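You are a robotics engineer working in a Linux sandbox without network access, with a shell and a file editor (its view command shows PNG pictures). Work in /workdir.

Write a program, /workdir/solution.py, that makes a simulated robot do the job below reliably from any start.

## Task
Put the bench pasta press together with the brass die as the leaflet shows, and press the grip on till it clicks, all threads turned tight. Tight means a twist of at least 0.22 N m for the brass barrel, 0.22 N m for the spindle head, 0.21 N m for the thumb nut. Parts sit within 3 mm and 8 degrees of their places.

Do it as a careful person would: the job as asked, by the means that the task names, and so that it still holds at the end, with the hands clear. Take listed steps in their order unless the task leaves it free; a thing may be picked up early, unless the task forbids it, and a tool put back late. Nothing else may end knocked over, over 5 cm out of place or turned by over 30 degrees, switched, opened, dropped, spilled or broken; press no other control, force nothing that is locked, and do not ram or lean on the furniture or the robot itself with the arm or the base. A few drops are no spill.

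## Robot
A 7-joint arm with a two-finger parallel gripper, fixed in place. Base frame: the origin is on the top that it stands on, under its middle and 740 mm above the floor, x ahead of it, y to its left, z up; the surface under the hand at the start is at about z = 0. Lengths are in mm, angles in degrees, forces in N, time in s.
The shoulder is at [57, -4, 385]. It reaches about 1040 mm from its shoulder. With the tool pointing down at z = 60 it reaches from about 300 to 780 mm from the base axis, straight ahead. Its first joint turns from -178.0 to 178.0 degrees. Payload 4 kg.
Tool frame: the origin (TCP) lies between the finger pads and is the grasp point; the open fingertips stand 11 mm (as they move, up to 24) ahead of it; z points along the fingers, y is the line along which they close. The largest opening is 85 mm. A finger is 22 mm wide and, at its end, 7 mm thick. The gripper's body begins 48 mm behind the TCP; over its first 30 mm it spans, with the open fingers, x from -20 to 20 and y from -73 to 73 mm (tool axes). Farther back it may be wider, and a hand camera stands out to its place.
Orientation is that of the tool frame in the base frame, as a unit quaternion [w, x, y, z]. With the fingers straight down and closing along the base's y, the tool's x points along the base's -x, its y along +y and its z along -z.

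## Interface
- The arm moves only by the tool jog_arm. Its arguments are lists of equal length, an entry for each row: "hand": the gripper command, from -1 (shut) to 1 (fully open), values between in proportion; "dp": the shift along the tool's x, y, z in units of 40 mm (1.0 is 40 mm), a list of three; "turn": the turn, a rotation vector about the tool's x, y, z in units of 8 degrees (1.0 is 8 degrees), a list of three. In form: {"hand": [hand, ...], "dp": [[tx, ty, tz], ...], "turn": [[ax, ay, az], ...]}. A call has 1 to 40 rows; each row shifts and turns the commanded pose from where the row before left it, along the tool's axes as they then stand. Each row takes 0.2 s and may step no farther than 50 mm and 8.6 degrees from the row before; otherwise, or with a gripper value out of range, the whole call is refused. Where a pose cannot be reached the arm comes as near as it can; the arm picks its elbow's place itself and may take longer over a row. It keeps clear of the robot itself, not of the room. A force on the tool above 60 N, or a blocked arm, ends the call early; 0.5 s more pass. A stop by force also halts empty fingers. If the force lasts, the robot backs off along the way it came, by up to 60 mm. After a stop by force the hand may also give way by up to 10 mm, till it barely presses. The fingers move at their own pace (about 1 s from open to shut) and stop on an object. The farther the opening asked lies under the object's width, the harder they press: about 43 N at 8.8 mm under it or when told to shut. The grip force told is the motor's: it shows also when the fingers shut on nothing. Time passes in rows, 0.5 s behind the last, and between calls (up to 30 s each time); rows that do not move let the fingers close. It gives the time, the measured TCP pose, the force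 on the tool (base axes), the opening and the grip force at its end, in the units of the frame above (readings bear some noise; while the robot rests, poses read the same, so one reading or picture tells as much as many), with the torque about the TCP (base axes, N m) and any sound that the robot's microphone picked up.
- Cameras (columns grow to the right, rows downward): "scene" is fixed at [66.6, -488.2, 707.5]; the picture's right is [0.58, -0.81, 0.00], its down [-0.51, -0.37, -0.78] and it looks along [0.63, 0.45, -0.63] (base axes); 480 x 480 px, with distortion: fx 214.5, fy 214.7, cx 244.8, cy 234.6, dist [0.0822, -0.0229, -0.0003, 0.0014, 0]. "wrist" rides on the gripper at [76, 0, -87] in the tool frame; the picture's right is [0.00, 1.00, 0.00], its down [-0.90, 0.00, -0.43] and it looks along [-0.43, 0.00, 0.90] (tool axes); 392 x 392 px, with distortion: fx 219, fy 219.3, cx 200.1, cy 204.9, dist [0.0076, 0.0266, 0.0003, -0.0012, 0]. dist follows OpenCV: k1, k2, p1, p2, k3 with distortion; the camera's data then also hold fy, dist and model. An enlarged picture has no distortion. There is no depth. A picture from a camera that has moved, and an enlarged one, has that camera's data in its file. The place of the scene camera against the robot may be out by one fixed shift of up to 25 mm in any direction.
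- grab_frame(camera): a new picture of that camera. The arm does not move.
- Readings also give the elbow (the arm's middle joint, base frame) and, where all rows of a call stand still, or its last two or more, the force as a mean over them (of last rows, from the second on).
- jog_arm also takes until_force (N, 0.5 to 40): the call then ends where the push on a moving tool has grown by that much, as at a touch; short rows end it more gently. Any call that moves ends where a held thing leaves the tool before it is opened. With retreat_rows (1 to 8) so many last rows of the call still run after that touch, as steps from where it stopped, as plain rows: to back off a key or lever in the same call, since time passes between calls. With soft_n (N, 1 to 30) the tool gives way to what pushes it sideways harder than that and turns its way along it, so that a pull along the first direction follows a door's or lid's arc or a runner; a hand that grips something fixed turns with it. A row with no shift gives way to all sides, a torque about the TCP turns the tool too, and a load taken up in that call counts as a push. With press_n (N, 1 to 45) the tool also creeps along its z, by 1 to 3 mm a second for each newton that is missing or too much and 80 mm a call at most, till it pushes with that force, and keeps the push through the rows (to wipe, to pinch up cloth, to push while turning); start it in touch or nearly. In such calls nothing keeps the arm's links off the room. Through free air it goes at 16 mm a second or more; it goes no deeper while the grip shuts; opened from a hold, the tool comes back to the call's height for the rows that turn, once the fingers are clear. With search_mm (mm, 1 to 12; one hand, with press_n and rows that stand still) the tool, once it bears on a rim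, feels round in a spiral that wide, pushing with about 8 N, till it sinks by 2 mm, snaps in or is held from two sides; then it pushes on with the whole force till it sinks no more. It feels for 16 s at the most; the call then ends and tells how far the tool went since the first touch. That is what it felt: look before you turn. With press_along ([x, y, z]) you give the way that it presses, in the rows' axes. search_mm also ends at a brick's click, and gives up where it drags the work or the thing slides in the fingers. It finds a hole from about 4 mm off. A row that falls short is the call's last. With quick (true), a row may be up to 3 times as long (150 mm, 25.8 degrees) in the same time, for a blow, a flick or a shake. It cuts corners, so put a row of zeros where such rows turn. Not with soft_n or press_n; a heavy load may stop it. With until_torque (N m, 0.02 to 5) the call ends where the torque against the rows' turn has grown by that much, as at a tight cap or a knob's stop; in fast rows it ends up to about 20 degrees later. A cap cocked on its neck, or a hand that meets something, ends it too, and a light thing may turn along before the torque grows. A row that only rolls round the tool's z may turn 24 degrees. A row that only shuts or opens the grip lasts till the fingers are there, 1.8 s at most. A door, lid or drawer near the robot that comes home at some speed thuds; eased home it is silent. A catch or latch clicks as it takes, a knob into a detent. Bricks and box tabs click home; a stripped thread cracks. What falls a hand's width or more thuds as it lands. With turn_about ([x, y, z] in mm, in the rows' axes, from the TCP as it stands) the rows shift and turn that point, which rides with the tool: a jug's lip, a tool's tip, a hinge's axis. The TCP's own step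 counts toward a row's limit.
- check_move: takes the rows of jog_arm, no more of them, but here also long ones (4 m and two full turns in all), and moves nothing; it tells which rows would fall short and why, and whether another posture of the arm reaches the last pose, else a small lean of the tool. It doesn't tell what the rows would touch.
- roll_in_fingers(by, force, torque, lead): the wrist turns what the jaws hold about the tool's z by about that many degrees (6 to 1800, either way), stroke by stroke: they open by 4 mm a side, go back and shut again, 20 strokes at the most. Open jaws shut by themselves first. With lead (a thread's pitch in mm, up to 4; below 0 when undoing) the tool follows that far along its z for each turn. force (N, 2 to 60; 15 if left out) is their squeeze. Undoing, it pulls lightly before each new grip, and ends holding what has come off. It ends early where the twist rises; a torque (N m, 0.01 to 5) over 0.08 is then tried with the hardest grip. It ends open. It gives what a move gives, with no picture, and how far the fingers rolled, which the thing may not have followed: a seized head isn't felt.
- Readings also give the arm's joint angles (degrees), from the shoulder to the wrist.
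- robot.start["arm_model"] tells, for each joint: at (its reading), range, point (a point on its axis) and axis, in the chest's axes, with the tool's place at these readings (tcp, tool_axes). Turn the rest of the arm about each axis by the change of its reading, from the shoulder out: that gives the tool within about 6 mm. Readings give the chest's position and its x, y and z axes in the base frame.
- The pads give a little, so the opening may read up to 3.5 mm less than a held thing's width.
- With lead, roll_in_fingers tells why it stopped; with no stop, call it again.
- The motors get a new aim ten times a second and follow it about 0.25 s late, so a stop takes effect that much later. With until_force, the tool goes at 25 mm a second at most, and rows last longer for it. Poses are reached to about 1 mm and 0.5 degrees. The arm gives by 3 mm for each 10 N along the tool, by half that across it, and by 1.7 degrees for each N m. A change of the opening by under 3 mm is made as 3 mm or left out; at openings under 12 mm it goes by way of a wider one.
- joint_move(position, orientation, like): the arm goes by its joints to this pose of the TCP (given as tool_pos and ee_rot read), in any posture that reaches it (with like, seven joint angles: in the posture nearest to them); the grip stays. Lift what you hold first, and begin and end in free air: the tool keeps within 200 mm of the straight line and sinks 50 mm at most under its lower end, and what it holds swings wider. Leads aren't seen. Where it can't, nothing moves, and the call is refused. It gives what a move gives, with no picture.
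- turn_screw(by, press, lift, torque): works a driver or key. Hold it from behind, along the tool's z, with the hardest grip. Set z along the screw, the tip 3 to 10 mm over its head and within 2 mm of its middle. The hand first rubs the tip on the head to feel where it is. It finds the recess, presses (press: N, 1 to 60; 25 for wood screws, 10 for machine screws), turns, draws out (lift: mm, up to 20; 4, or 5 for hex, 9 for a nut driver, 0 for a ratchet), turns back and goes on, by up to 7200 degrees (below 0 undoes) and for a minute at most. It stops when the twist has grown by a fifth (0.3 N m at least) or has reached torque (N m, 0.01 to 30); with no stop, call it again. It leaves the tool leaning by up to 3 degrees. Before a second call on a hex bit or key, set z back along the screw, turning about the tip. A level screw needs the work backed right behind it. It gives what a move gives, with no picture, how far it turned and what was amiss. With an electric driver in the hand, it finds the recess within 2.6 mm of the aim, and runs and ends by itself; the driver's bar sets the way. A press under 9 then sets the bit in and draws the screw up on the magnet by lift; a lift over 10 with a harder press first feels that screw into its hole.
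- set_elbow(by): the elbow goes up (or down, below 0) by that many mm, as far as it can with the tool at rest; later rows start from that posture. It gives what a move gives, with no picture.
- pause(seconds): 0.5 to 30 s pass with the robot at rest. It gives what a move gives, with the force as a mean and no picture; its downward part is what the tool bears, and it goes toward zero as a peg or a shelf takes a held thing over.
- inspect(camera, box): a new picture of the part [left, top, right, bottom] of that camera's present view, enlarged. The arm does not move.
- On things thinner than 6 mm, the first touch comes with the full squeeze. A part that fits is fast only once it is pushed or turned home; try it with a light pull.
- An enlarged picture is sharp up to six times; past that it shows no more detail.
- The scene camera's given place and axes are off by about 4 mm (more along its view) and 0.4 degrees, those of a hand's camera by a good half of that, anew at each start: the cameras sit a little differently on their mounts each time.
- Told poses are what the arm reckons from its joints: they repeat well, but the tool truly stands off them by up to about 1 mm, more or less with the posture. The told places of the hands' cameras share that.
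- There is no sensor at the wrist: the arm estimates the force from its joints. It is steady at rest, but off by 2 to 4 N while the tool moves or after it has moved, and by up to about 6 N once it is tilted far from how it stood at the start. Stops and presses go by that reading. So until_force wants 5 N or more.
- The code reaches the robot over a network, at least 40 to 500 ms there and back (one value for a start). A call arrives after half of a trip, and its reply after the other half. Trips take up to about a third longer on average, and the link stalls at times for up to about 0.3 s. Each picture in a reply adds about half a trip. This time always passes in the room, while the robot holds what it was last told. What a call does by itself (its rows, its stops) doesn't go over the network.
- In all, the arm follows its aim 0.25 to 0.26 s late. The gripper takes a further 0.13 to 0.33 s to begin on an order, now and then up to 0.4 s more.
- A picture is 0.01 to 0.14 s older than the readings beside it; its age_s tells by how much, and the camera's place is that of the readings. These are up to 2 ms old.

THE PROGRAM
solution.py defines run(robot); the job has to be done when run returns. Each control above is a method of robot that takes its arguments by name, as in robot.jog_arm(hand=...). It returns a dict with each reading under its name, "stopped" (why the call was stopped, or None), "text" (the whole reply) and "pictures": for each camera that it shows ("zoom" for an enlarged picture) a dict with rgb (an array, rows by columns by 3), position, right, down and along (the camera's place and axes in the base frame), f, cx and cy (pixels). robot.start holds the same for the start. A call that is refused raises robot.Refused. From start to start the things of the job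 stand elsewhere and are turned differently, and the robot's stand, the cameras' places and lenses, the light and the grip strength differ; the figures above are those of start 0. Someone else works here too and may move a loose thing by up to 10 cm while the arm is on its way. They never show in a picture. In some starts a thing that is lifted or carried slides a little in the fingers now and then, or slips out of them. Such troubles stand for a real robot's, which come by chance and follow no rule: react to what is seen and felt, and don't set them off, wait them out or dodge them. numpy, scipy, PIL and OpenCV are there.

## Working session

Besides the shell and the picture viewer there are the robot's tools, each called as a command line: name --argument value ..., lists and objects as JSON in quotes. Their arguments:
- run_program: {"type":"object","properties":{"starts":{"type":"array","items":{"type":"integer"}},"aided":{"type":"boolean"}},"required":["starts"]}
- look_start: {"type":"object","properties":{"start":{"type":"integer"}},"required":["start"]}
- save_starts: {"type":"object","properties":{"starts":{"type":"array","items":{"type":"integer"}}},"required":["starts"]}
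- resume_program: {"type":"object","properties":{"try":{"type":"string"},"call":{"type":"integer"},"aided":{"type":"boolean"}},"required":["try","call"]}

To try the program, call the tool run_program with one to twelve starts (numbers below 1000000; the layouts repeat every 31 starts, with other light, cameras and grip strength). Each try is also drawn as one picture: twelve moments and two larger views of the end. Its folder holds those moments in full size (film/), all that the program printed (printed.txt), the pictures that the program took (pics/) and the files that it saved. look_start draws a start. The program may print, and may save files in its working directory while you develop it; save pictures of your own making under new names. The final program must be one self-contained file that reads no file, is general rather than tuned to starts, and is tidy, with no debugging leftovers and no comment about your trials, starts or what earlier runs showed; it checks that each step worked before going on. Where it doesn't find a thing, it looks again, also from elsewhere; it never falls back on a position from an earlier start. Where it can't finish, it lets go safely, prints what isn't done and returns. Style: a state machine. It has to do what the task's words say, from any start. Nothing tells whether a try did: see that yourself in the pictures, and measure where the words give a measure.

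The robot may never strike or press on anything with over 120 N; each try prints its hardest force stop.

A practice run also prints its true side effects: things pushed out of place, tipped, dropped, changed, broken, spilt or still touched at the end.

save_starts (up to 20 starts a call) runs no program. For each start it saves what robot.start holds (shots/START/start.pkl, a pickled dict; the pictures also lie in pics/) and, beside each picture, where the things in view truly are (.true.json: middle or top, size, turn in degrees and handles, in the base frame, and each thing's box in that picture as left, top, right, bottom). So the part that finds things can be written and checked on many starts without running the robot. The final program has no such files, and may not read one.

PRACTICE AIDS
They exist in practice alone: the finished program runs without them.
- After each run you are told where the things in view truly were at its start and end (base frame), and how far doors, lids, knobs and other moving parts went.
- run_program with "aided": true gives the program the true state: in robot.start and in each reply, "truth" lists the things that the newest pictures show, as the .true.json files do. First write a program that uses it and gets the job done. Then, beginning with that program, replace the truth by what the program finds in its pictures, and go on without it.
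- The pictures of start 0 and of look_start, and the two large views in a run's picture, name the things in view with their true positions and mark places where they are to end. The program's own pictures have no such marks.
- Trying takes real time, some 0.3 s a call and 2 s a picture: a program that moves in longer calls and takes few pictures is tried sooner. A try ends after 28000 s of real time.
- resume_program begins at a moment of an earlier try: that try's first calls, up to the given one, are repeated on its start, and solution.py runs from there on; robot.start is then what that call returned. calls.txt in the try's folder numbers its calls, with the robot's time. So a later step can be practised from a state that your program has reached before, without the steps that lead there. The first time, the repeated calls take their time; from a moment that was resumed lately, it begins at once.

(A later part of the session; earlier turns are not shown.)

```bash
cd /workdir; cat src/30_fit.py src/35_find.py
```

```text
# ---------------------------------------------------------------- measuring in pictures

class View:
    """A picture without distortion, with its camera's pose and what blocks its sight."""

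    def __init__(self, rgb, focal, centre, camera):
        self.rgb, self.focal, self.centre, self.camera = rgb, focal, np.array(centre, float), camera
        self.lab = cv2.cvtColor(rgb.astype(np.float32) / 255, cv2.COLOR_RGB2Lab) * np.float32([1, 1.5, 1.5])
        self.blocked = np.zeros(rgb.shape[:2], np.uint8)
        self._slopes = {}

    @property
    def eye(self):
        return self.camera[:3, 3]

    def project(self, points):
        local = carry(inverse(self.camera), points)
        return self.centre + self.focal * local[..., :2] / np.maximum(local[..., 2:], 1.0)

    def on_level(self, pixels, height):
        """Where the rays through some pixels meet a level plane."""
        flat = (np.asarray(pixels, float) - self.centre) / self.focal
        rays = flat @ self.camera[:3, :2].T + self.camera[:3, 2]
        return self.eye + rays * (height - self.eye[2]) / np.minimum(rays[..., 2:], -0.05)

    def scale(self, point):
        """Pixels per mm at a point."""
        return self.focal / max((point - self.eye) @ self.camera[:3, 2], 1.0)

    def cover(self, things, border=0):
        """The mask of the pixels that some things cover."""
        mask = np.zeros(self.rgb.shape[:2], np.uint8)
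        for thing in things:
            for hull in (carry(thing.pose, hull) for hull in thing.shape.hulls):
                if ((hull - self.eye) @ self.camera[:3, 2]).max() > 1:
                    pixels = np.clip(self.project(hull), -2e4, 2e4)
                    cv2.fillConvexPoly(mask, cv2.convexHull(np.round(pixels).astype(np.int32)), 1)
        return cv2.dilate(mask, np.ones((2 * border + 1,) * 2, np.uint8))

    def shows(self, pixels, mask=0):
        """Which of some pixels lie in the picture, with nothing in their way and outside a mask."""
        limit = np.array(self.blocked.shape[::-1]) - 3
        cells = np.clip(np.round(pixels), 0, limit).astype(int)
        return np.all((pixels > 2) & (pixels < limit), axis=1) & ((self.blocked | mask)[cells[:, 1], cells[:, 0]] == 0)

    def share_shown(self, thing):
        return self.shows(self.project(carry(thing.pose, thing.shape.corners))).mean()

    def slopes(self, blur):
        """The colour gradients along x and y, in units of the picture's usual gradient."""
        if blur not in self._slopes:
            smooth = cv2.GaussianBlur(self.lab, (0, 0), blur)
            dx, dy = cv2.Scharr(smooth, -1, 1, 0) / 32, cv2.Scharr(smooth, -1, 0, 1) / 32
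            usual = np.percentile(np.sqrt((dx ** 2 + dy ** 2).sum(2)), 40) + 0.05
            self._slopes[blur] = dx / usual, dy / usual
        return self._slopes[blur]

    def trace(self, things, spacing, hiders=()):
        """The things' visible edge points, their pixels and their normals in the picture."""
        points, tangents = outline(things, self.eye, spacing, hiders)
        pixels = self.project(points)
        along = unit(self.project(points + 0.1 * tangents) - pixels)
        shown = self.shows(pixels)
        return points[shown], pixels[shown], (along[:, ::-1] * [1, -1])[shown]

    def edges_across(self, pixels, normals, reach, blur):
        """Offsets and strengths (0 to 1) of the edges that cross each pixel's normal."""
        offsets = np.arange(-reach - 1, reach + 2, dtype=float)
        at = (pixels[:, None] + offsets[:, None] * normals[:, None]).astype(np.float32)
        dx, dy = (cv2.remap(d, at, None, cv2.INTER_CUBIC) for d in self.slopes(blur))
        nx, ny = normals.T[..., None, None]
        across, along = np.linalg.norm(dx * nx + dy * ny, axis=2), np.linalg.norm(dx * ny - dy * nx, axis=2)
        left, mid, right = across[:, :-2], across[:, 1:-1], across[:, 2:]
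        peak = (mid > left) & (mid >= right)
        clear = np.maximum(mid - 1.5 * along[:, 1:-1] - 1, 0)
        shift = 0.5 * (right - left) / np.maximum(2 * mid - left - right, 1e-6)
        return offsets[1:-1] + peak * shift, peak * clear / (clear + 2)


def edge_rows(view, things, frame, hiders, width):
    """For one view: how each edge point moves with the things and with the camera, and the edges near it, in mm."""
    scale = view.scale(frame[:3, 3])
    spacing = max(5 / scale, 0.7 * width)
    points, pixels, normals = view.trace(things, spacing, hiders)
    if not len(points):
        return None
    local = carry(inverse(view.camera), points)
    pull = np.column_stack([normals, -(normals * local[:, :2]).sum(1) / local[:, 2]])
    pull *= view.focal / local[:, 2:] / scale
    in_frame = pull @ view.camera[:3, :3].T @ frame[:3, :3]
    rows = np.hstack([in_frame, np.radians(np.cross(carry(inverse(frame), points), in_frame)),
                      -pull, -np.radians(np.cross(local, pull))])
    width_px = max(width * scale, 0.8)
    blur = 1.0 if width_px < 4 else 2.0
    offsets, strengths = view.edges_across(pixels, normals, math.ceil(3 * width_px), blur)
    return rows, offsets / scale, strengths, width_px / scale, spacing * len(rows)


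@dataclass
class Fit:
    """The motion that lays things on their edges, the camera's own correction, and the share found of the edges' length."""

    motion: np.ndarray
    camera: np.ndarray
    score: float = 0.0
    length: float = 0.0

    @property
    def evidence(self):
        return (self.score - 0.4) * self.length


def fit(things, views, frame, slack, reach, hiders=(), camera_slack=(0, 0)):
    """Moves things as one body till their edges lie on those of the views.

    `slack` gives the likely shifts and turns along the axes of `frame`; `reach` how far off the edges may be.
    """
    give = np.maximum(np.concatenate([slack, np.repeat(camera_slack, 3)]), 1e-4)
    stiffness = np.diag(1 / give ** 2)
    finest = max(0.2, 0.8 / max(view.scale(frame[:3, 3]) for view in views))
    rounds = max(1, math.ceil(math.log(max(reach / finest, 1), 1.7)))
    result, total = Fit(np.eye(4), np.eye(4)), np.zeros(12)
    for width in [*np.geomspace(max(reach, finest), finest, rounds + 1), finest]:
        moved, pivot = [thing.moved(result.motion) for thing in things], result.motion @ frame
        data = [edge_rows(view, moved, pivot, hiders, width) for view in views]
        data = [d for d in data if d is not None]
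        if sum(len(d[0]) for d in data) < 12:
            return Fit(np.eye(4), np.eye(4))
        step = np.zeros(12)
        for _ in range(6):
            A, b, found = stiffness.copy(), -stiffness @ total, []
            for rows, offsets, strengths, sigma, _ in data:
                weights = strengths * np.exp(-0.5 * ((offsets - (rows @ step)[:, None]) / sigma) ** 2)
                found.append(np.minimum(weights.max(1) * 3, 1))
                weights /= (weights.sum(1, keepdims=True) + 0.15) * len(rows) / 100 * max(sigma, 0.3) ** 2
                A += rows.T @ (rows * weights.sum(1, keepdims=True))
                b += rows.T @ (weights * offsets).sum(1)
            step = np.linalg.solve(A, b)
        total += step
        result = Fit(pivot @ twist(step[:6]) @ inverse(frame), result.camera @ twist(step[6:]),
                     float(np.concatenate(found).mean()), sum(d[4] for d in data))
        for view in views:
            view.camera = view.camera @ twist(step[6:])
    return result


# ---------------------------------------------------------------- finding things on the table

def resting(shape, tilt=0.0, roll=0.0, lift=0.0):
    """A shape lying on the table with its middle over the origin, tipped towards x."""
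    axes = turn(Y, tilt) @ turn(X, roll)
    middle = axes @ shape.middle
    return pose((-middle[0], -middle[1], lift - (shape.corners @ axes[2]).min()), axes)


def against_table(view):
    """Each pixel's colour as the logarithm of its ratio to the bare table round it."""
    colour = np.log(cv2.GaussianBlur(view.rgb.astype(np.float32), (0, 0), 0.7) + 8)
    tint = colour - colour.mean(2, keepdims=True)
    wooden = (view.blocked == 0) & (tint[..., 0] > tint[..., 1]) & (tint[..., 1] > tint[..., 2])
    if wooden.sum() < 100:
        return np.zeros_like(colour)
    ratio = colour - np.median(colour[wooden], axis=0)
    shrink = max(1.0, view.focal / view.eye[2] * 8)
    for limit in (2.5, 1.5):
        bare = (unlikeness(ratio) < limit) & (view.blocked == 0)
        sums = np.dstack([colour, np.ones(bare.shape, np.float32)]) * bare[..., None]
        sums = cv2.resize(sums, None, fx=1 / shrink, fy=1 / shrink, interpolation=cv2.INTER_AREA)
        sums = cv2.GaussianBlur(sums, (0, 0), 3) + 0.05 * cv2.GaussianBlur(sums, (0, 0), 12) + 1e-3 * sums.mean((0, 1))
        ratio = colour - cv2.resize(sums[..., :3] / (sums[..., 3:] + 1e-9), bare.shape[::-1])
    return ratio


def unlikeness(ratio):
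    """Over one where a colour is more than the table's grain or a shadow."""
    light = ratio.mean(-1)
    tint = np.linalg.norm(ratio - light[..., None], axis=-1)
    return np.hypot(tint / 0.07, light / np.where(light > 0, 0.16, 0.26))


# Ranges of brightness, of green over red and of blue over green, all against the table.
COLOURS = {
    "red": [((-9, 9), (-9, -0.15), (0.05, 9))],
    "blue": [((-9, 9), (0.42, 9), (0.3, 9))],
    "brass": [((-9, 9), (-0.3, 0.3), (-9, -0.19)), ((0.7, 9), (0, 0.42), (-9, 0.3))],
    "white": [((0.4, 9), (0.06, 0.42), (0.02, 0.45))],
    "paper": [((0.25, 9), (0.03, 0.42), (0, 0.45))],
    "steel": [((-9, 9), (0.08, 0.42), (0.05, 0.45))],
    "black": [((-9, 0.3), (0.08, 0.42), (0.05, 0.45))],
    "beech": [((0.14, 0.75), (-0.15, 0.1), (-0.28, 0.02))],
    "walnut": [((-9, -0.1), (-0.2, 0.12), (-0.1, 0.2))]}


def colour_masks(view):
    """For each of the colours, the pixels that have it."""
    ratio = against_table(view)
    measures = ratio.mean(2), ratio[..., 1] - ratio[..., 0], ratio[..., 2] - ratio[..., 1]
    within = lambda box: np.all([(low < m) & (m < high) for m, (low, high) in zip(measures, box)], axis=0)
    return {name: np.any([within(box) for box in boxes], axis=0) & (view.blocked == 0) for name, boxes in COLOURS.items()}


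def spots(view, strength, size, height, least):
    """The places on a level where a map has its blobs of about some size, the strongest first."""
    sigma = size * view.focal / (view.eye[2] - height) / 2
    smooth = cv2.GaussianBlur(strength.astype(np.float32), (0, 0), sigma)
    blobs = smooth - 0.8 * cv2.GaussianBlur(smooth, (0, 0), 4 * sigma)
    window = np.ones((2 * math.ceil(1.5 * sigma) + 1,) * 2, np.uint8)
    rows, columns = np.nonzero((blobs >= cv2.dilate(blobs, window)) & (blobs > least))
    order = np.argsort(-blobs[rows, columns])
    return view.on_level(np.column_stack([columns, rows])[order], height)


class Scan:
    """A view made ready for trying many outlines at many places."""

    BINS = 12

    def __init__(self, view, point, grain):
        """`grain` is the size that a pixel is to have at the point, in mm."""
        factor = min(1.0, 1 / (grain * view.scale(point)))
        size = tuple(round(factor * n) for n in view.rgb.shape[1::-1])
        factor = size[0] / view.rgb.shape[1]
        shrink = lambda picture: cv2.resize(picture, size, interpolation=cv2.INTER_AREA)
        self.view = View(shrink(view.rgb), view.focal * factor, (view.centre + 0.5) * factor - 0.5, view.camera)
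        self.grain = 1 / self.view.scale(point)
        self.margin = max(size)
        unseen = shrink(view.blocked.astype(np.float32)) > 0
        dx, dy = self.view.slopes(1.0)
        maps = []
        for nx, ny, _ in (heading(180 * k / self.BINS) for k in range(self.BINS)):
            across, along = np.linalg.norm(dx * nx + dy * ny, axis=2), np.linalg.norm(dx * ny - dy * nx, axis=2)
            clear = np.maximum(across - 2 * along - 1.5, 0)
            maps.append(cv2.GaussianBlur(cv2.dilate(clear / (clear + 3), np.ones((3, 3))), (0, 0), 1.0))
        self.colours = {name: shrink(mask.astype(np.float32)) for name, mask in colour_masks(view).items()}
        maps += self.colours.values()
        maps = np.where(unseen, 0.3, maps).astype(np.float32)
        self.maps = np.pad(maps, [(0, 0)] + [(self.margin, self.margin)] * 2, constant_values=0.3)

    def _sums(self, layers, pixels, shifts):
        _, height, width = self.maps.shape
        cells = np.round(pixels).astype(int) + self.margin
        index = (layers * height + cells[:, 1]) * width + cells[:, 0]
        return self.maps.take(index[:, None] + shifts @ [1, width], mode="clip").mean(0)

    def slide(self, thing, span):
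        """Slides a thing over the table by up to `span`; gives how well it fits at the best place, and that thing."""
        view = self.view
        points, tangents = outline([thing], view.eye, 4 * self.grain)
        pixels = view.project(points)
        along = view.project(points + 0.1 * tangents) - pixels
        bins = np.round(np.arctan2(along[:, 0], -along[:, 1]) / np.pi * self.BINS).astype(int) % self.BINS
        inside = view.cover([thing])
        if inside.sum() < 20:
            return 0.0, thing
        round_it = cv2.dilate(inside, np.ones((11, 11))) - cv2.dilate(inside, np.ones((5, 5)))
        steps = np.arange(-math.ceil(span / self.grain / 2), math.ceil(span / self.grain / 2) + 1) * 2
        shifts = np.stack(np.meshgrid(steps, steps), -1).reshape(-1, 2)
        score = self._sums(bins, pixels, shifts)
        for mask, weight in ((inside, 0.5), (round_it, -0.3)):
            cells = np.argwhere(mask)[:, ::-1]
            score += weight * self._sums(self.BINS + list(COLOURS).index(thing.shape.colour), cells[::len(cells) // 60 + 1], shifts)
        best = np.argmax(score)
        found = view.on_level(view.project(thing.middle) + shifts[best], thing.middle[2])
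        return float(score[best]), thing.moved(pose(found - thing.middle))

    def area(self, colour, point, radius):
        """How many square mm near a point have a colour."""
        disc = np.zeros(self.view.blocked.shape, np.float32)
        cv2.circle(disc, self.view.project(point).astype(int).tolist(), int(radius / self.grain), 1, -1)
        return (disc * self.colours[colour]).sum() * self.grain ** 2

    def best(self, shape, rest, point, span, yaws, keep=2):
        """The best few ways, well apart in their turn, that a shape could rest near a point."""
        point = self.view.on_level(self.view.project(point), carry(rest, shape.middle)[2]) * [1, 1, 0]
        tried = [(*self.slide(Thing(shape, pose(point, turn(Z, yaw)) @ rest), span), yaw) for yaw in yaws]
        kept = []
        for score, thing, yaw in sorted(tried, key=lambda entry: -entry[0]):
            if len(kept) < keep and all(abs(wrap(yaw - other)) > 45 for _, _, other in kept):
                kept.append((score, thing, yaw))
        return [entry[:2] for entry in kept]


# The ways that each part can lie, as (tilt, roll, number of turns to try); the usual way comes first.
LIES = {
    DIE: [(0, 0, 1), (180, 0, 1), (90, 0, 24)],
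    SPARE_DIE: [(0, 0, 1)],
    BARREL: [(97.3, 0, 36), (0, 0, 1), (180, 0, 1)],
    PISTON: [(0, 0, 1), (90, 0, 24), (123, 0, 24)],
    HEAD: [(111.5, 0, 36), (0, 0, 1)],
    CRANK: [(0, 0, 36), (0, 90, 36), (0, -90, 36), (-10, 180, 36)],
    NUT: [(0, 0, 1), (180, 0, 1), (90, 0, 18), (45, 0, 18)],
    GRIP: [(86, 0, 24), (0, 0, 1), (180, 0, 1)]}


def settle(thing, views, reach, hiders=()):
    """Fits a thing that lies on the table; gives it at its measured pose, and the Fit.

    A crank with its pin up may also lie on its rest or lean on it, and either way round.
    """
    starts = [(thing, [5, 5, 0, 0, 0, 6], 0.0)]
    if thing.shape is CRANK and thing.axis[2] > 0.8:
        starts, pixel = [], views[0].project(thing.middle)
        for yaw in bearing(thing.pose[:3, 0]) + np.array([0, 180]):
            for tilt, lift, give in ((0, 0, 0), (0, 12, 0), (18, 0, 1), (-18, 0, 1)):
                lie = pose(axes=turn(Z, yaw)) @ resting(CRANK, tilt, 0, lift)
                point = views[0].on_level(pixel, carry(lie, CRANK.middle)[2]) * [1, 1, 0]
                starts.append((Thing(CRANK, pose(point) @ lie), [5, 5, give, 2 * give, 2 * give, 6], 0.03 * give + lift / 1000))
    tries = []
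    for start, slack, doubt in starts:
        result = fit([start], views, pose(start.middle), slack, reach, hiders)
        tries.append((result.score - doubt, start.moved(result.motion), result))
    return max(tries, key=lambda entry: entry[0])[1:]


def refine(thing, views, hiders):
    """Fits a thing in views from several sides, where it may also lean on something; gives it, and the Fit."""
    shifts = (0, -7, 7) if thing.shape is CRANK else (0,)
    thing, result = max((settle(thing.moved(pose(thing.pose[:3, 0] * shift)), views, 4, hiders) for shift in shifts),
                        key=lambda entry: entry[1].score)
    starts = [thing]
    if thing.shape is CRANK:
        starts += [thing.moved(about(thing.middle, turn(heading(side), 12) @ turn(thing.axis, flip)))
                   for side in range(0, 360, 90) for flip in (0, 180)]
    tries = [(fit([start], views, pose(start.middle), [4, 4, 4, 5, 5, 5], 5, hiders), start) for start in starts]
    free_fit, start = max(tries, key=lambda entry: entry[0].score)
    free = start.moved(free_fit.motion)
    if free_fit.score < result.score + 0.04 or (abs(free.middle[2] - thing.middle[2]) < 3 and angle_between(free.axis, thing.axis) < 4):
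        return thing, result
    return free.moved(pose(Z * max(0, -carry(free.pose, free.shape.corners)[:, 2].min()))), free_fit


def recognise(view, point, shapes, upset=()):
    """The thing that lies near a point, with its Fit, or None. Shapes in `upset` may lie in any way."""
    scan, guesses = Scan(view, point, 1.0), []
    for shape in shapes:
        if scan.area(shape.colour, point, 45) > 3 * shape.radius:
            for tilt, roll, turns in LIES[shape][:None if shape in upset else 1]:
                guesses += scan.best(shape, resting(shape, tilt, roll), point, 36, np.arange(turns) * 360 / turns)
    guesses.sort(key=lambda entry: -entry[0])
    found = []
    for likeness, guess in guesses[:5]:
        if likeness > max(0.55, guesses[0][0] - 0.35):
            thing, result = settle(guess, [view], 3)
            needed = 0.8 if thing.shape in (BARREL, HEAD) else 0.94
            if result.score + 0.35 * likeness > needed and view.share_shown(thing) > 0.35:
                found.append((thing, result))
    return max(found, key=lambda entry: entry[1].evidence, default=None)


def recognise_rest(view, point, hiders):
    """The crank's rest if it is within 90 mm of a point, or None; it is too like the table to make a spot."""
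    tries = [settle(guess, [view], 3, hiders)
             for _, guess in Scan(view, point, 1.3).best(REST, resting(REST), point, 90, range(0, 180, 10), 3)]
    rest, result = max(tries, key=lambda entry: entry[1].evidence)
    log('rest?', [(np.round(t.place[:2]).tolist(), round(r.score, 2), round(r.length)) for t, r in tries])  #D
    return rest if (result.score - 0.35) * result.length > 55 else None


def likely_parts(view, known):
    """The places in a view that could be parts other than the known ones."""
    colours = colour_masks(view)
    marks = np.any([colours[shape.colour] for shape in LIES], axis=0)
    return spots(view, marks & (view.cover(known, 3) == 0), 26, 15, 0.08)


def likely_stands(view):
    """The places in a view that could be the red stand."""
    return spots(view, colour_masks(view)["red"], 70, 50, 0.08)[:3]


def recognise_stand(view, point):
    """The stand if it is near a point, or None."""
    scan = Scan(view, point, 2.2)
    (_, stand), = scan.best(STAND, resting(STAND), point, 50, range(0, 360, 10), 1)
    likeness, stand = scan.slide(stand, 10)
    result = fit([stand], [view], pose(stand.middle), [8, 8, 0, 0, 0, 8], 5)
    return stand.moved(result.motion) if likeness > 0.6 and result.score > 0.5 else None


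def recognise_leaflet(views, stand):
    """The leaflet that is propped up behind the stand."""
    view = max(views, key=lambda view: view.camera[:3, 2] @ stand.pose[:3, 1])
    point = carry(stand.pose, 255 * Y + 133 * Z)
    scan, yaws = Scan(view, point, 4), bearing(stand.pose[:3, 0]) + np.arange(-28, 29, 4)
    for span in (170, 50):
        (_, leaflet), = scan.best(LEAFLET, resting(LEAFLET, 0, -LEAFLET_LEAN), point, span, yaws, 1)
        point = leaflet.middle
    return leaflet.moved(fit([leaflet], views, pose(point), [20, 20, 0, 0, 0, 5], 12, [stand]).motion)


def measure_mounted(part, views, hiders):
    """Fits a part on the press, where it may also sit high or askew; gives it, and the Fit."""
    starts = [(part, 1, 0.0)]
    if len(views) > 1:
        starts += [(part.moved(pose(Z * rise)), 4, 0.08) for rise in (8, 18, 32, 48)]
        starts += [(part.moved(pose(Z * 10) @ about(part.place, turn(heading(side), 14))), 4, 0.08) for side in range(0, 360, 90)]
    if part.shape is CRANK:
        starts.append((part.moved(about(part.place, turn(part.pose[:3, 1], 7))), 1, 0.0))
    tries = []
    for start, give, doubt in starts:
        result = fit([start], views, start.pose, [give, give, 2 + give, 2 * give, 2 * give, 3], 1.5 + give, hiders)
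        tries.append((result.score - doubt, start.moved(result.motion), result))
    return max(tries, key=lambda entry: entry[0])[1:]
```

```bash
cd /workdir; cat src/40_kin.py src/45_space.py src/50_arm.py src/55_debug.py
```

```text
# ---------------------------------------------------------------- the arm as a model

class Kinematics:
    """The arm's forward and inverse kinematics, for many postures at once."""

    def __init__(self, start):
        model = start["arm_model"]
        chest = np.array(start["chest position"])
        self.home = np.array(model["at"])
        self.low, self.high = np.array(model["range"]).T
        self.points = np.array(model["point"]) + chest
        self.axes = np.array([unit(a) for a in model["axis"]])
        self.tcp = np.array(model["tcp"]) + chest
        self.tool = Rot.from_matrix(np.array(model["tool_axes"]).T).as_matrix()
        _, tool, joints, _ = self.forward(np.zeros((1, 7)))
        self.upright_tool = tool[0]
        self.shoulder = np.append(joints[0, 0, :2], joints[0, 1, 2])
        self.upper = joints[0, 3, 2] - joints[0, 1, 2]
        self.fore = joints[0, 5, 2] - joints[0, 3, 2]
        self.hand = np.linalg.norm(self.tcp - self.points[5])

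    def forward(self, q):
        """Tool places, tool axes, joint places and joint axes for postures q."""
        turn = np.tile(np.eye(3), (len(q), 1, 1))
        shift = np.zeros((len(q), 3))
        joints, axes = [], []
        for point, axis, angle in zip(self.points, self.axes, np.radians(q - self.home).T):
            joints.append(turn @ point + shift)
            axes.append(turn @ axis)
            turn = turn @ Rot.from_rotvec(angle[:, None] * axis).as_matrix()
            shift = joints[-1] - turn @ point
        return turn @ self.tcp + shift, turn @ self.tool, np.stack(joints, 1), np.stack(axes, 1)

    def tools(self, q):
        T = np.tile(np.eye(4), (len(q), 1, 1))
        T[:, :3, 3], T[:, :3, :3] = self.forward(q)[:2]
        return T

    def polish(self, q, p, R, rounds=4):
        """The postures nearest to q that reach the poses, and which of them truly do."""
        for _ in range(rounds + 1):
            at, tool, joints, axes = self.forward(q)
            error = np.hstack([(p - at) / 300, Rot.from_matrix(R @ tool.transpose(0, 2, 1)).as_rotvec()])
            J = np.concatenate([np.cross(axes, at[:, None] - joints) / 300, axes], 2)
            step = J @ np.linalg.solve(J.transpose(0, 2, 1) @ J + 1e-4 * np.eye(6), error[..., None])
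            q = q + np.clip(np.degrees(step[..., 0]), -20, 20)
        return q, np.abs(error).max(1) < 2e-3

    def margin(self, q):
        return np.minimum(q - self.low, self.high - q)

    def strain(self, q):
        """How awkward postures are: joints near their ends, the elbow far out, the wrist or the arm straight."""
        tight = np.maximum(1 - self.margin(q) / 22, 0)
        return (3 * (tight ** 2).sum(1) + (q[:, 2] / 90) ** 2 + (q[:, 1] < 0) + (q[:, 4] / 200) ** 4 + 0.3 * (q[:, 5] < 0)
                + np.maximum(1 - np.abs(q[:, 5]) / 20, 0) + np.maximum(1 - q[:, 3] / 35, 0))

    def effort(self, q, start):
        """The strain of postures, with the trouble of getting to them."""
        return self.strain(q) + np.abs(q - start).max(1) / 400 + 0.5 * (q[:, 5] * start[5] < 0)

    def postures(self, tools, swivels=(0, -18, 18, -36, 36)):
        """All postures that reach the tool poses, with the index of the pose of each."""
        tools = np.reshape(tools, (-1, 4, 4))
        p, R = tools[:, :3, 3], tools[:, :3, :3]
        reach = p - self.hand * R[:, :, 2] - self.shoulder
        span = np.linalg.norm(reach, axis=1)
        index = np.repeat(np.flatnonzero((span < self.upper + self.fore - 2) & (span > 230)), len(swivels))
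        if not len(index):
            return np.zeros((0, 7)), index
        reach, span = reach[index], span[index]
        swivel = np.resize(np.radians(swivels), len(index))
        bend = np.arccos((span ** 2 - self.upper ** 2 - self.fore ** 2) / (2 * self.upper * self.fore))
        rise = np.arcsin(self.fore * np.sin(bend) / span)
        aim = np.column_stack([np.arctan2(reach[:, 1], reach[:, 0]), np.arccos(reach[:, 2] / span), swivel])
        upper = Rot.from_euler("ZYZ", aim) * Rot.from_euler("Y", -rise[:, None])
        wrist = (upper * Rot.from_euler("Y", bend[:, None])).inv() * Rot.from_matrix(R[index] @ self.upright_tool.T)
        both = lambda r: [r.as_euler("ZYZ", degrees=True) * [1, s, 1] + [t, 0, t] for s, t in ((1, 0), (-1, 180))]
        q = np.vstack([np.column_stack([a, np.degrees(bend), b]) for a in both(upper) for b in both(wrist)])
        q = wrap(q * [1, 1, -1, 1, -1, 1, -1])
        index = np.tile(index, 4)
        facing = np.abs(q[:, 2]) < 100
        q, index = q[facing], index[facing]
        q, good = self.polish(q, p[index], R[index])
        q = wrap(q)
        good &= self.margin(q).min(1) > 2
        return q[good], index[good]


# ---------------------------------------------------------------- the room that the arm needs

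WIDEST = 85.0
PAD_LENGTH = 37.5
PAD_WIDTH = 22.0
CAMERA_PLACE = np.array([76.0, 0.0, -87.0])


def fingertip(opening):
    """How far the fingertips stand ahead of the TCP at an opening."""
    return math.sqrt(57.15 ** 2 - (opening / 2 - 5.1) ** 2) - 32.8


@cache
def hand_balls(opening):
    """Balls (x, y, z, radius) that fill out the hand and its cameras, in the tool frame."""
    y, tip = opening / 2, fingertip(opening)
    elbow = (57 + opening / 14, -64 - opening / 3.5)
    fourfold = [((x, y + 3.5, tip - 3), (x, y + 3.5, tip - 34), 3.5) for x in (2.7, 8)] + [
        ((2, y + 8, tip - 11), (2, y + 8, tip - 40), 6),
        ((9, y + 7.6, tip - 43), (9, y + 25, tip - 49), 7),
        ((8, y + 25, tip - 49), (8, *elbow), 7.5),
        ((13, y + 6, tip - 55), (13, 12.7, -80), 7.5),
        ((6, 10, -62), (6, 28, -84), 15)]
    rods = [(np.multiply(a, m), np.multiply(b, m), r) for a, b, r in fourfold
            for m in ((1, 1, 1), (1, -1, 1), (-1, 1, 1), (-1, -1, 1))]
    rods += [((0, 0, -128), (0, 0, -240), 41), ((0, 0, -250), (0, 0, -310), 50),
             ((-25, 0, -112), (25, 0, -112), 16), ((-42, -7, -95), (-42, 7, -95), 16), ((-42, 0, -110), (-42, 0, -112), 19),
             ((78, -10, -99), (78, 10, -99), 21), ((50, 0, -115), (52, 0, -115), 14), ((58, -32, -152), (58, 32, -152), 21)]
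    return np.vstack([np.column_stack([np.linspace(a, b, n), np.full(n, r)]) for a, b, r in rods
                      for n in [math.ceil(math.dist(a, b) / max(1.1 * r, 8)) + 1]])


def fingers(tool, opening):
    """The hand as it stands in its own camera's way."""
    y, tip = opening / 2, fingertip(opening)
    knuckle, elbow = np.array([y + 7.6, tip - 47.2]), np.array([57 + opening / 14, -64 - opening / 3.5])
    solids = [Block((-20, -32, -100), (20, 32, -50))]
    for side in (-1, 1):
        solids += [Block((-11, side * y, tip - PAD_LENGTH), (11, side * (y + 7), tip)),
                   Block((-8, side * (y + 2), tip - 45), (8, side * (y + 14), tip - 6)),
                   Link(knuckle * [side, 1], (side * 12.7, -80), 19.5, 6.5),
                   Link(knuckle * [side, 1], (knuckle + [18, -2]) * [side, 1], 15, 8),
                   Link((knuckle + [18, -2]) * [side, 1], elbow * [side, 1], 15, 8)]
    return Thing(Shape("fingers", "black", *solids), tool)


def clearance(centres, radii, things, within=30.0):
    """For each set of balls, the least room to some things, counted up to `within`."""
    room = np.full(len(centres), within)
    for thing in things:
        room = np.minimum(room, (thing.distance(centres, within + radii) - radii).min(1))
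    return room


def place_balls(tools, balls):
    return balls[:, :3] @ tools[:, :3, :3].transpose(0, 2, 1) + tools[:, None, :3, 3]


def hand_room(tools, opening, things, table=True):
    """For each tool pose, the hand's least room to some things and to the table."""
    balls = hand_balls(opening)
    centres = place_balls(np.reshape(tools, (-1, 4, 4)), balls)
    room = clearance(centres, balls[:, 3], things)
    leeway = np.where(balls[:, 3] < 6.5, 1.5, -3.0)
    return np.minimum(room, (centres[..., 2] - balls[:, 3] + leeway).min(1)) if table else room


def arm_room(model, q, things):
    """For each posture, the least room round the elbow and the forearm."""
    joints = model.forward(q)[2]
    chain = [joints[:, a] + s * (joints[:, b] - joints[:, a])
             for a, b, shares in ((1, 3, (0.5, 0.75)), (3, 5, np.linspace(0, 1, 7))) for s in shares]
    centres = np.stack(chain, 1)
    return np.minimum(clearance(centres, 55.0, things), centres[..., 2].min(1) - 55)


def self_room(model, q):
    """For each posture, about how much room the hand has to the upper arm."""
    p, R, joints, _ = model.forward(q)
    centres = p[:, None] + np.array([[0, 0, 20], [0, 0, -100], [55, 0, -110], [0, 0, -220]]) @ R.transpose(0, 2, 1)
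    link = joints[:, 3, None] - joints[:, 1, None]
    offset = centres - joints[:, 1, None]
    share = np.clip((offset * link).sum(2) / (link ** 2).sum(2), 0, 1)
    return np.linalg.norm(offset - share[..., None] * link, axis=2).min(1) - 110


class Router:
    """Finds ways through joint space that keep the arm and what it holds off the things about."""

    ROOM = 25.0

    def __init__(self, model, things, opening, held=None):
        self.model, self.things = model, things
        self.balls = hand_balls(opening)
        if held is not None:
            skin = carry(held.pose, held.shape.corners[::3])
            self.balls = np.vstack([self.balls, np.column_stack([skin, np.full(len(skin), 3.0)])])

    def tool_room(self, tools):
        """For each tool pose, the least room round the hand and what it holds."""
        centres, radii = place_balls(tools, self.balls), self.balls[:, 3]
        return np.minimum(clearance(centres, radii, self.things), (centres[..., 2] - radii).min(1))

    def room(self, q):
        return np.min([self.tool_room(self.model.tools(q)), arm_room(self.model, q, self.things), self_room(self.model, q)], axis=0)

    def clear(self, a, b):
        """Whether the straight way from a to b is free; next to its ends it may be as tight as they are."""
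        q = np.linspace(a, b, int(np.abs(b - a).max() / 2) + 3)
        room = self.room(q)
        way = np.append(0, np.cumsum(np.linalg.norm(np.diff(self.model.forward(q)[0], axis=0), axis=1)))
        need = np.minimum(np.minimum(room[0] + 0.1 * way, room[-1] + 0.1 * (way[-1] - way)) - 2, self.ROOM)
        return bool(np.all(room >= need))

    def raised(self, q, by):
        """A posture near q with the hand higher and, if need be, nearer to the base."""
        p, R = self.model.forward(q[None])[:2]
        for inward in (0, 0.4, 0.8):
            up, good = self.model.polish(q[None], p + by * (Z - inward * unit(p * [1, 1, 0])), R, 8)
            if good[0] and self.model.margin(up).min() > 1:
                return up[0]
        return None

    def route(self, a, b):
        """The postures to pass on the way from a to b, or None."""
        if self.clear(a, b):
            return [b]
        outs, ins = [a], [b]
        for by in (50, 110, 190, 280):
            for ends, others in ((outs, ins), (ins, outs)):
                up = self.raised(ends[0], by)
                if up is None or not self.clear(ends[0], up):
                    continue
                ends.append(up)
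                for other in others:
                    if self.clear(up, other):
                        vias = [up, other] if ends is outs else [other, up]
                        return [q for q in vias if q is not a and q is not b] + [b]
        for shoulder, elbow in ((10, 75), (0, 50)):
            high = [np.array([q[0], shoulder, 0, elbow, *q[4:]]) for q in (outs[-1], ins[-1])]
            stops = [outs[-1], *high, ins[-1]]
            if all(self.clear(p, q) for p, q in zip(stops, stops[1:])):
                return [q for q in stops if q is not a and q is not b] + [b]
        return None


# ---------------------------------------------------------------- the arm itself

import time  #D
np.set_printoptions(precision=1,suppress=True,linewidth=250)  #D
def log(*a):  #D
    with open('log.txt','a') as f: print(*a,file=f)  #D
KNOWN=('text','t','tool_pos','ee_rot','wrist_force','torque','opening','grip_force','joint angles','elbow',"joints allow a turn about the tool's z of",'chest position','chest axes','truth','pictures','mean force')  #D
COUNT=[0,0]  #D
SEEN=[]  #D
class Setback(Exception):
    """A step did not go as planned."""


class Refusal(Setback):
    """The robot would not take an order."""


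class Arm:
    """Moves the robot, and takes pictures with the hand's camera."""

    ROW_TIME = 0.2

    def __init__(self, robot):
        self.robot = robot
        self.reading = robot.start
        self.model = Kinematics(robot.start)
        self.asked_opening = WIDEST
        self.aim = self.tool
        self.lens = robot.start["pictures"]["wrist"]
        self.told_mount = inverse(self.tool) @ self.camera_of(self.lens)
        self.mount_error = np.eye(4)
        self.heard = ""

    @staticmethod
    def camera_of(picture):
        axes = np.column_stack([picture["right"], picture["down"], picture["along"]])
        return pose(picture["position"], Rot.from_matrix(axes).as_matrix())

    @property
    def tool(self):
        w, x, y, z = self.reading["ee_rot"]
        return pose(self.reading["tool_pos"], Rot.from_quat([x, y, z, w]).as_matrix())

    @property
    def joints(self):
        return np.array(self.reading["joint angles"])

    @property
    def opening(self):
        return self.reading["opening"]

    @property
    def force(self):
        return np.array(self.reading["wrist_force"])

    @property
    def mount(self):
        """The camera's pose in the tool frame."""
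        return self.told_mount @ self.mount_error

    def call(self, control, **arguments):
        """Runs one of the robot's controls; gives the reason why it was stopped, if it was."""
        try:
            self.reading = getattr(self.robot, control)(**arguments)
        except self.robot.Refused as refusal:
            log('REFUSED',COUNT[0],control,refusal,np.round(self.joints).astype(int).tolist(),np.round(arguments.get('like',[])).astype(int).tolist(),np.round(arguments.get('position',[])),self.reading['tool_pos'])  #D
            raise Refusal(f"{control} was refused: {refusal}") from refusal
        COUNT[0]+=1; log('>>',COUNT[0],control,{k:v for k,v in arguments.items() if k not in('hand','dp','turn','like','position','orientation','press_along')},len(arguments.get('dp',[])),self.reading['t'],self.reading['tool_pos'],self.reading['wrist_force'],self.reading['torque'][2],self.reading['opening'],np.round(self.joints).astype(int).tolist(),{k:str(v)[:110] for k,v in self.reading.items() if k not in KNOWN and v is not None and not k.startswith('stopped in')})  #D
        self.heard += str(self.reading.get("heard") or "")
        return self.reading["stopped"] or next((line for line in self.reading if line.startswith("out of reach")), None)

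    def jog(self, steps, **options):
        """Runs rows, each given as a shift in mm and a rotation vector in degrees along the tool's axes."""
        steps = np.reshape(steps, (-1, 6))
        hand = float(np.clip(2 * self.asked_opening / WIDEST - 1, -1, 1))
        for first in range(0, len(steps), 40):
            rows = steps[first:first + 40]
            stopped = self.call("jog_arm", hand=[hand] * len(rows), dp=(rows[:, :3] / 40).tolist(),
                                turn=(rows[:, 3:] / 8).tolist(), **options)
            if stopped or "press_n" in options:
                self.aim = self.tool
            else:
                for row in rows:
                    self.aim = self.aim @ twist(row)
            if stopped:
                return stopped
        return None

    def glide(self, goal, speed=100.0, **options):
        """Goes to a tool pose in a straight line."""
        change = inverse(self.aim) @ goal
        swing = Rot.from_matrix(change[:3, :3]).as_rotvec(degrees=True)
        far, wide = gap(self.aim, goal)
        count = max(1, math.ceil(far / (speed * self.ROW_TIME)), math.ceil(wide / 6))
        steps = [np.append(change[:3, 3] @ Rot.from_rotvec(swing * k / count, degrees=True).as_matrix(), swing) / count
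                 for k in range(count)]
        return self.jog(steps, **options)

    def set_opening(self, opening):
        self.asked_opening = float(np.clip(opening, 0, WIDEST))
        self.jog(np.zeros((3, 6)))

    def swing(self, q):
        """Goes by the joints to a posture; tells whether the robot found a way."""
        goal = self.model.tools(q[None])[0]
        x, y, z, w = Rot.from_matrix(goal[:3, :3]).as_quat().tolist()
        try:
            stopped = self.call("joint_move", position=goal[:3, 3].tolist(), orientation=[w, x, y, z], like=q.tolist())
        except Refusal:
            return False
        self.aim = self.tool if stopped else goal
        if stopped:
            raise Setback(f"the arm was stopped on its way: {stopped}")
        return True

    def trail(self, q):
        """Leads the tool by rows along the way that a joint move to the posture q would give it."""
        path = np.linspace(self.joints, q, 100)
        tools, steps, at, last = self.model.tools(path), [], self.aim, 0
        for k in range(1, len(path)):
            ahead = min(k + 1, len(path) - 1)
            far, wide = gap(at, tools[ahead])
            if k == ahead or far > 38 or wide > 7.5 or np.abs(path[ahead] - path[last]).max() > 9:
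                change = inverse(at) @ tools[k]
                steps.append(np.append(change[:3, 3], Rot.from_matrix(change[:3, :3]).as_rotvec(degrees=True)))
                at, last = tools[k], k
        stopped = self.jog(steps)
        if stopped:
            raise Setback(f"the arm was stopped on its way: {stopped}")

    def advance(self, q, halvings=2):
        """Goes to a posture; where the robot finds no way it does so by halves, and in the end by rows."""
        if self.swing(q):
            return
        if halvings:
            self.advance((self.joints + q) / 2, halvings - 1)
            self.advance(q, halvings - 1)
        else:
            self.trail(q)
            if np.abs(self.joints - q).max() > 8:
                self.swing(q)

    def follow(self, stops):
        """Passes through postures, in legs that keep the tool near a straight line; tells whether the arm kept to them."""
        start = self.joints
        for stop in stops:
            for legs in range(1, 9):
                path = self.model.forward(np.linspace(start, stop, 8 * legs + 1))[0]
                pieces = [path[8 * k:8 * k + 9] for k in range(legs)]
                if all(np.linalg.norm(p - np.linspace(p[0], p[-1], 9), axis=1).max() < 120
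                       and p[:, 2].min() > min(p[0, 2], p[-1, 2]) - 25 for p in pieces):
                    break
            for q in np.linspace(start, stop, legs + 1)[1:]:
                self.advance(q)
                if np.abs(self.joints - q).max() > 25:
                    return False
            start = stop
        return True

    def rewind(self, tool, posture):
        """Turns the hand round its own axis to a pose, and brings the arm back to a posture like the given one."""
        legs = math.ceil(np.abs(self.joints - posture)[:6].max() / 13 + 0.01)
        q = np.linspace(self.joints, posture, legs + 1)[1:]
        axes = [axes_from(tool[:3, 2], R[:, 0]) for R in self.model.forward(q)[1][:-1]] + [tool[:3, :3]]
        for via, R in zip(self.model.polish(q, tool[:3, 3], np.array(axes))[0], axes):
            if not self.swing(via):
                self.glide(pose(tool[:3, 3], R))

    def stroke(self, angle, **options):
        """Turns what lies between the jaws and lets go of it; gives the reason why it ended early, if it did."""
        stopped = self.call("roll_in_fingers", by=angle, force=25, **options)
        self.aim, self.asked_opening = self.tool, self.opening
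        return stopped

    def picture(self, point=None, radius=None):
        """A view from the hand's camera: all that it sees, or enlarged round a point."""
        size = np.array(self.lens["rgb"].shape[1::-1])
        middle, half = size / 2, size.min() / 2 - 1
        if point is not None:
            local = carry(inverse(self.tool @ self.mount), point)
            scale = self.lens["f"] / max(local[2], 30)
            half = np.clip(radius * scale, size.min() / 12, half)
            middle = np.clip([self.lens["cx"], self.lens["cy"]] + scale * local[:2], half, size - 1 - half)
        box = [int(round(v)) for v in (*(middle - half), *(middle + half))]
        reply = self.robot.inspect(camera="wrist", box=box)
        shot = reply["pictures"]["zoom"]
        view = View(shot["rgb"], shot["f"], (shot["cx"] - 0.5, shot["cy"] - 0.5), self.camera_of(shot) @ self.mount_error)
        view.blocked = view.cover([fingers(self.tool, self.opening)], border=round(2 + shot["f"] / 150))
        COUNT[0]+=1; COUNT[1]+=1; view.n=COUNT[0]; view.tool=self.tool; view.opening=self.opening; view.truth={t['name']:t for t in reply.get('truth',[])}; SEEN.append(view); del SEEN[:-8]  #D
        return view


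import pickle, os  #D
def note(tag,view,things,result,*more):  #D
    log(tag,view.n,things[-1].shape.name,'score',round(result.score,2),'len',round(result.length),*more)  #D
    os.makedirs('dbg',exist_ok=True)  #D
    im=np.ascontiguousarray((255*(view.rgb[...,::-1]/255.)**.8).astype('u1')); im[view.blocked>0]//=2  #D
    _,px,_=view.trace(things,5/view.scale(things[-1].middle))  #D
    for p in px: cv2.circle(im,tuple(np.round(p*8).astype(int).tolist()),5,(0,255,0),-1,cv2.LINE_AA,3)  #D
    cv2.putText(im,f'{view.n} {tag} {result.score:.2f}',(3,14),0,.5,(0,255,255),1); cv2.imwrite(f'dbg/{view.n:03d}_{tag}.jpg',im)  #D
    pickle.dump(dict(png=cv2.imencode('.png',view.rgb)[1],focal=view.focal,centre=view.centre,camera=view.camera,blocked=np.packbits(view.blocked),tool=view.tool,opening=view.opening,things=[(t.shape.name,t.pose) for t in things],world=[(t.shape.name,t.pose) for t in JOB[0].bench.things()],held=JOB[0].held and (JOB[0].held.shape.name,JOB[0].held.pose,JOB[0].held_width)),open(f'dbg/{view.n:03d}_{tag}.pkl','wb'))  #D
JOB=[]  #D
def checkpoint(job,state):  #D
    JOB[:]=[job]; os.makedirs('dbg',exist_ok=True); T=lambda d:{k.name:v.pose for k,v in d.items()}; b=job.bench; a=job.arm  #D
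    pickle.dump(dict(state=state.name,fixtures=T(b.fixtures),mounted=T(b.mounted),loose=T(b.loose),upset=[s.name for s in b.upset],secured=[s.name for s in job.secured],held=job.held and (job.held.shape.name,job.held.pose),job={k:getattr(job,k) for k in ('held_width','calibrated','checked','shunned','last_seen','setbacks')},arm={k:getattr(a,k) for k in ('asked_opening','aim','mount_error','heard')},joints=a.joints,start={k:v for k,v in a.robot.start.items() if k!='pictures'}|{'pictures':{'wrist':a.lens}} if COUNT[0]==0 else None),open(f'dbg/{COUNT[0]:03d}_ck_{state.name}.pkl','wb'))  #D
```

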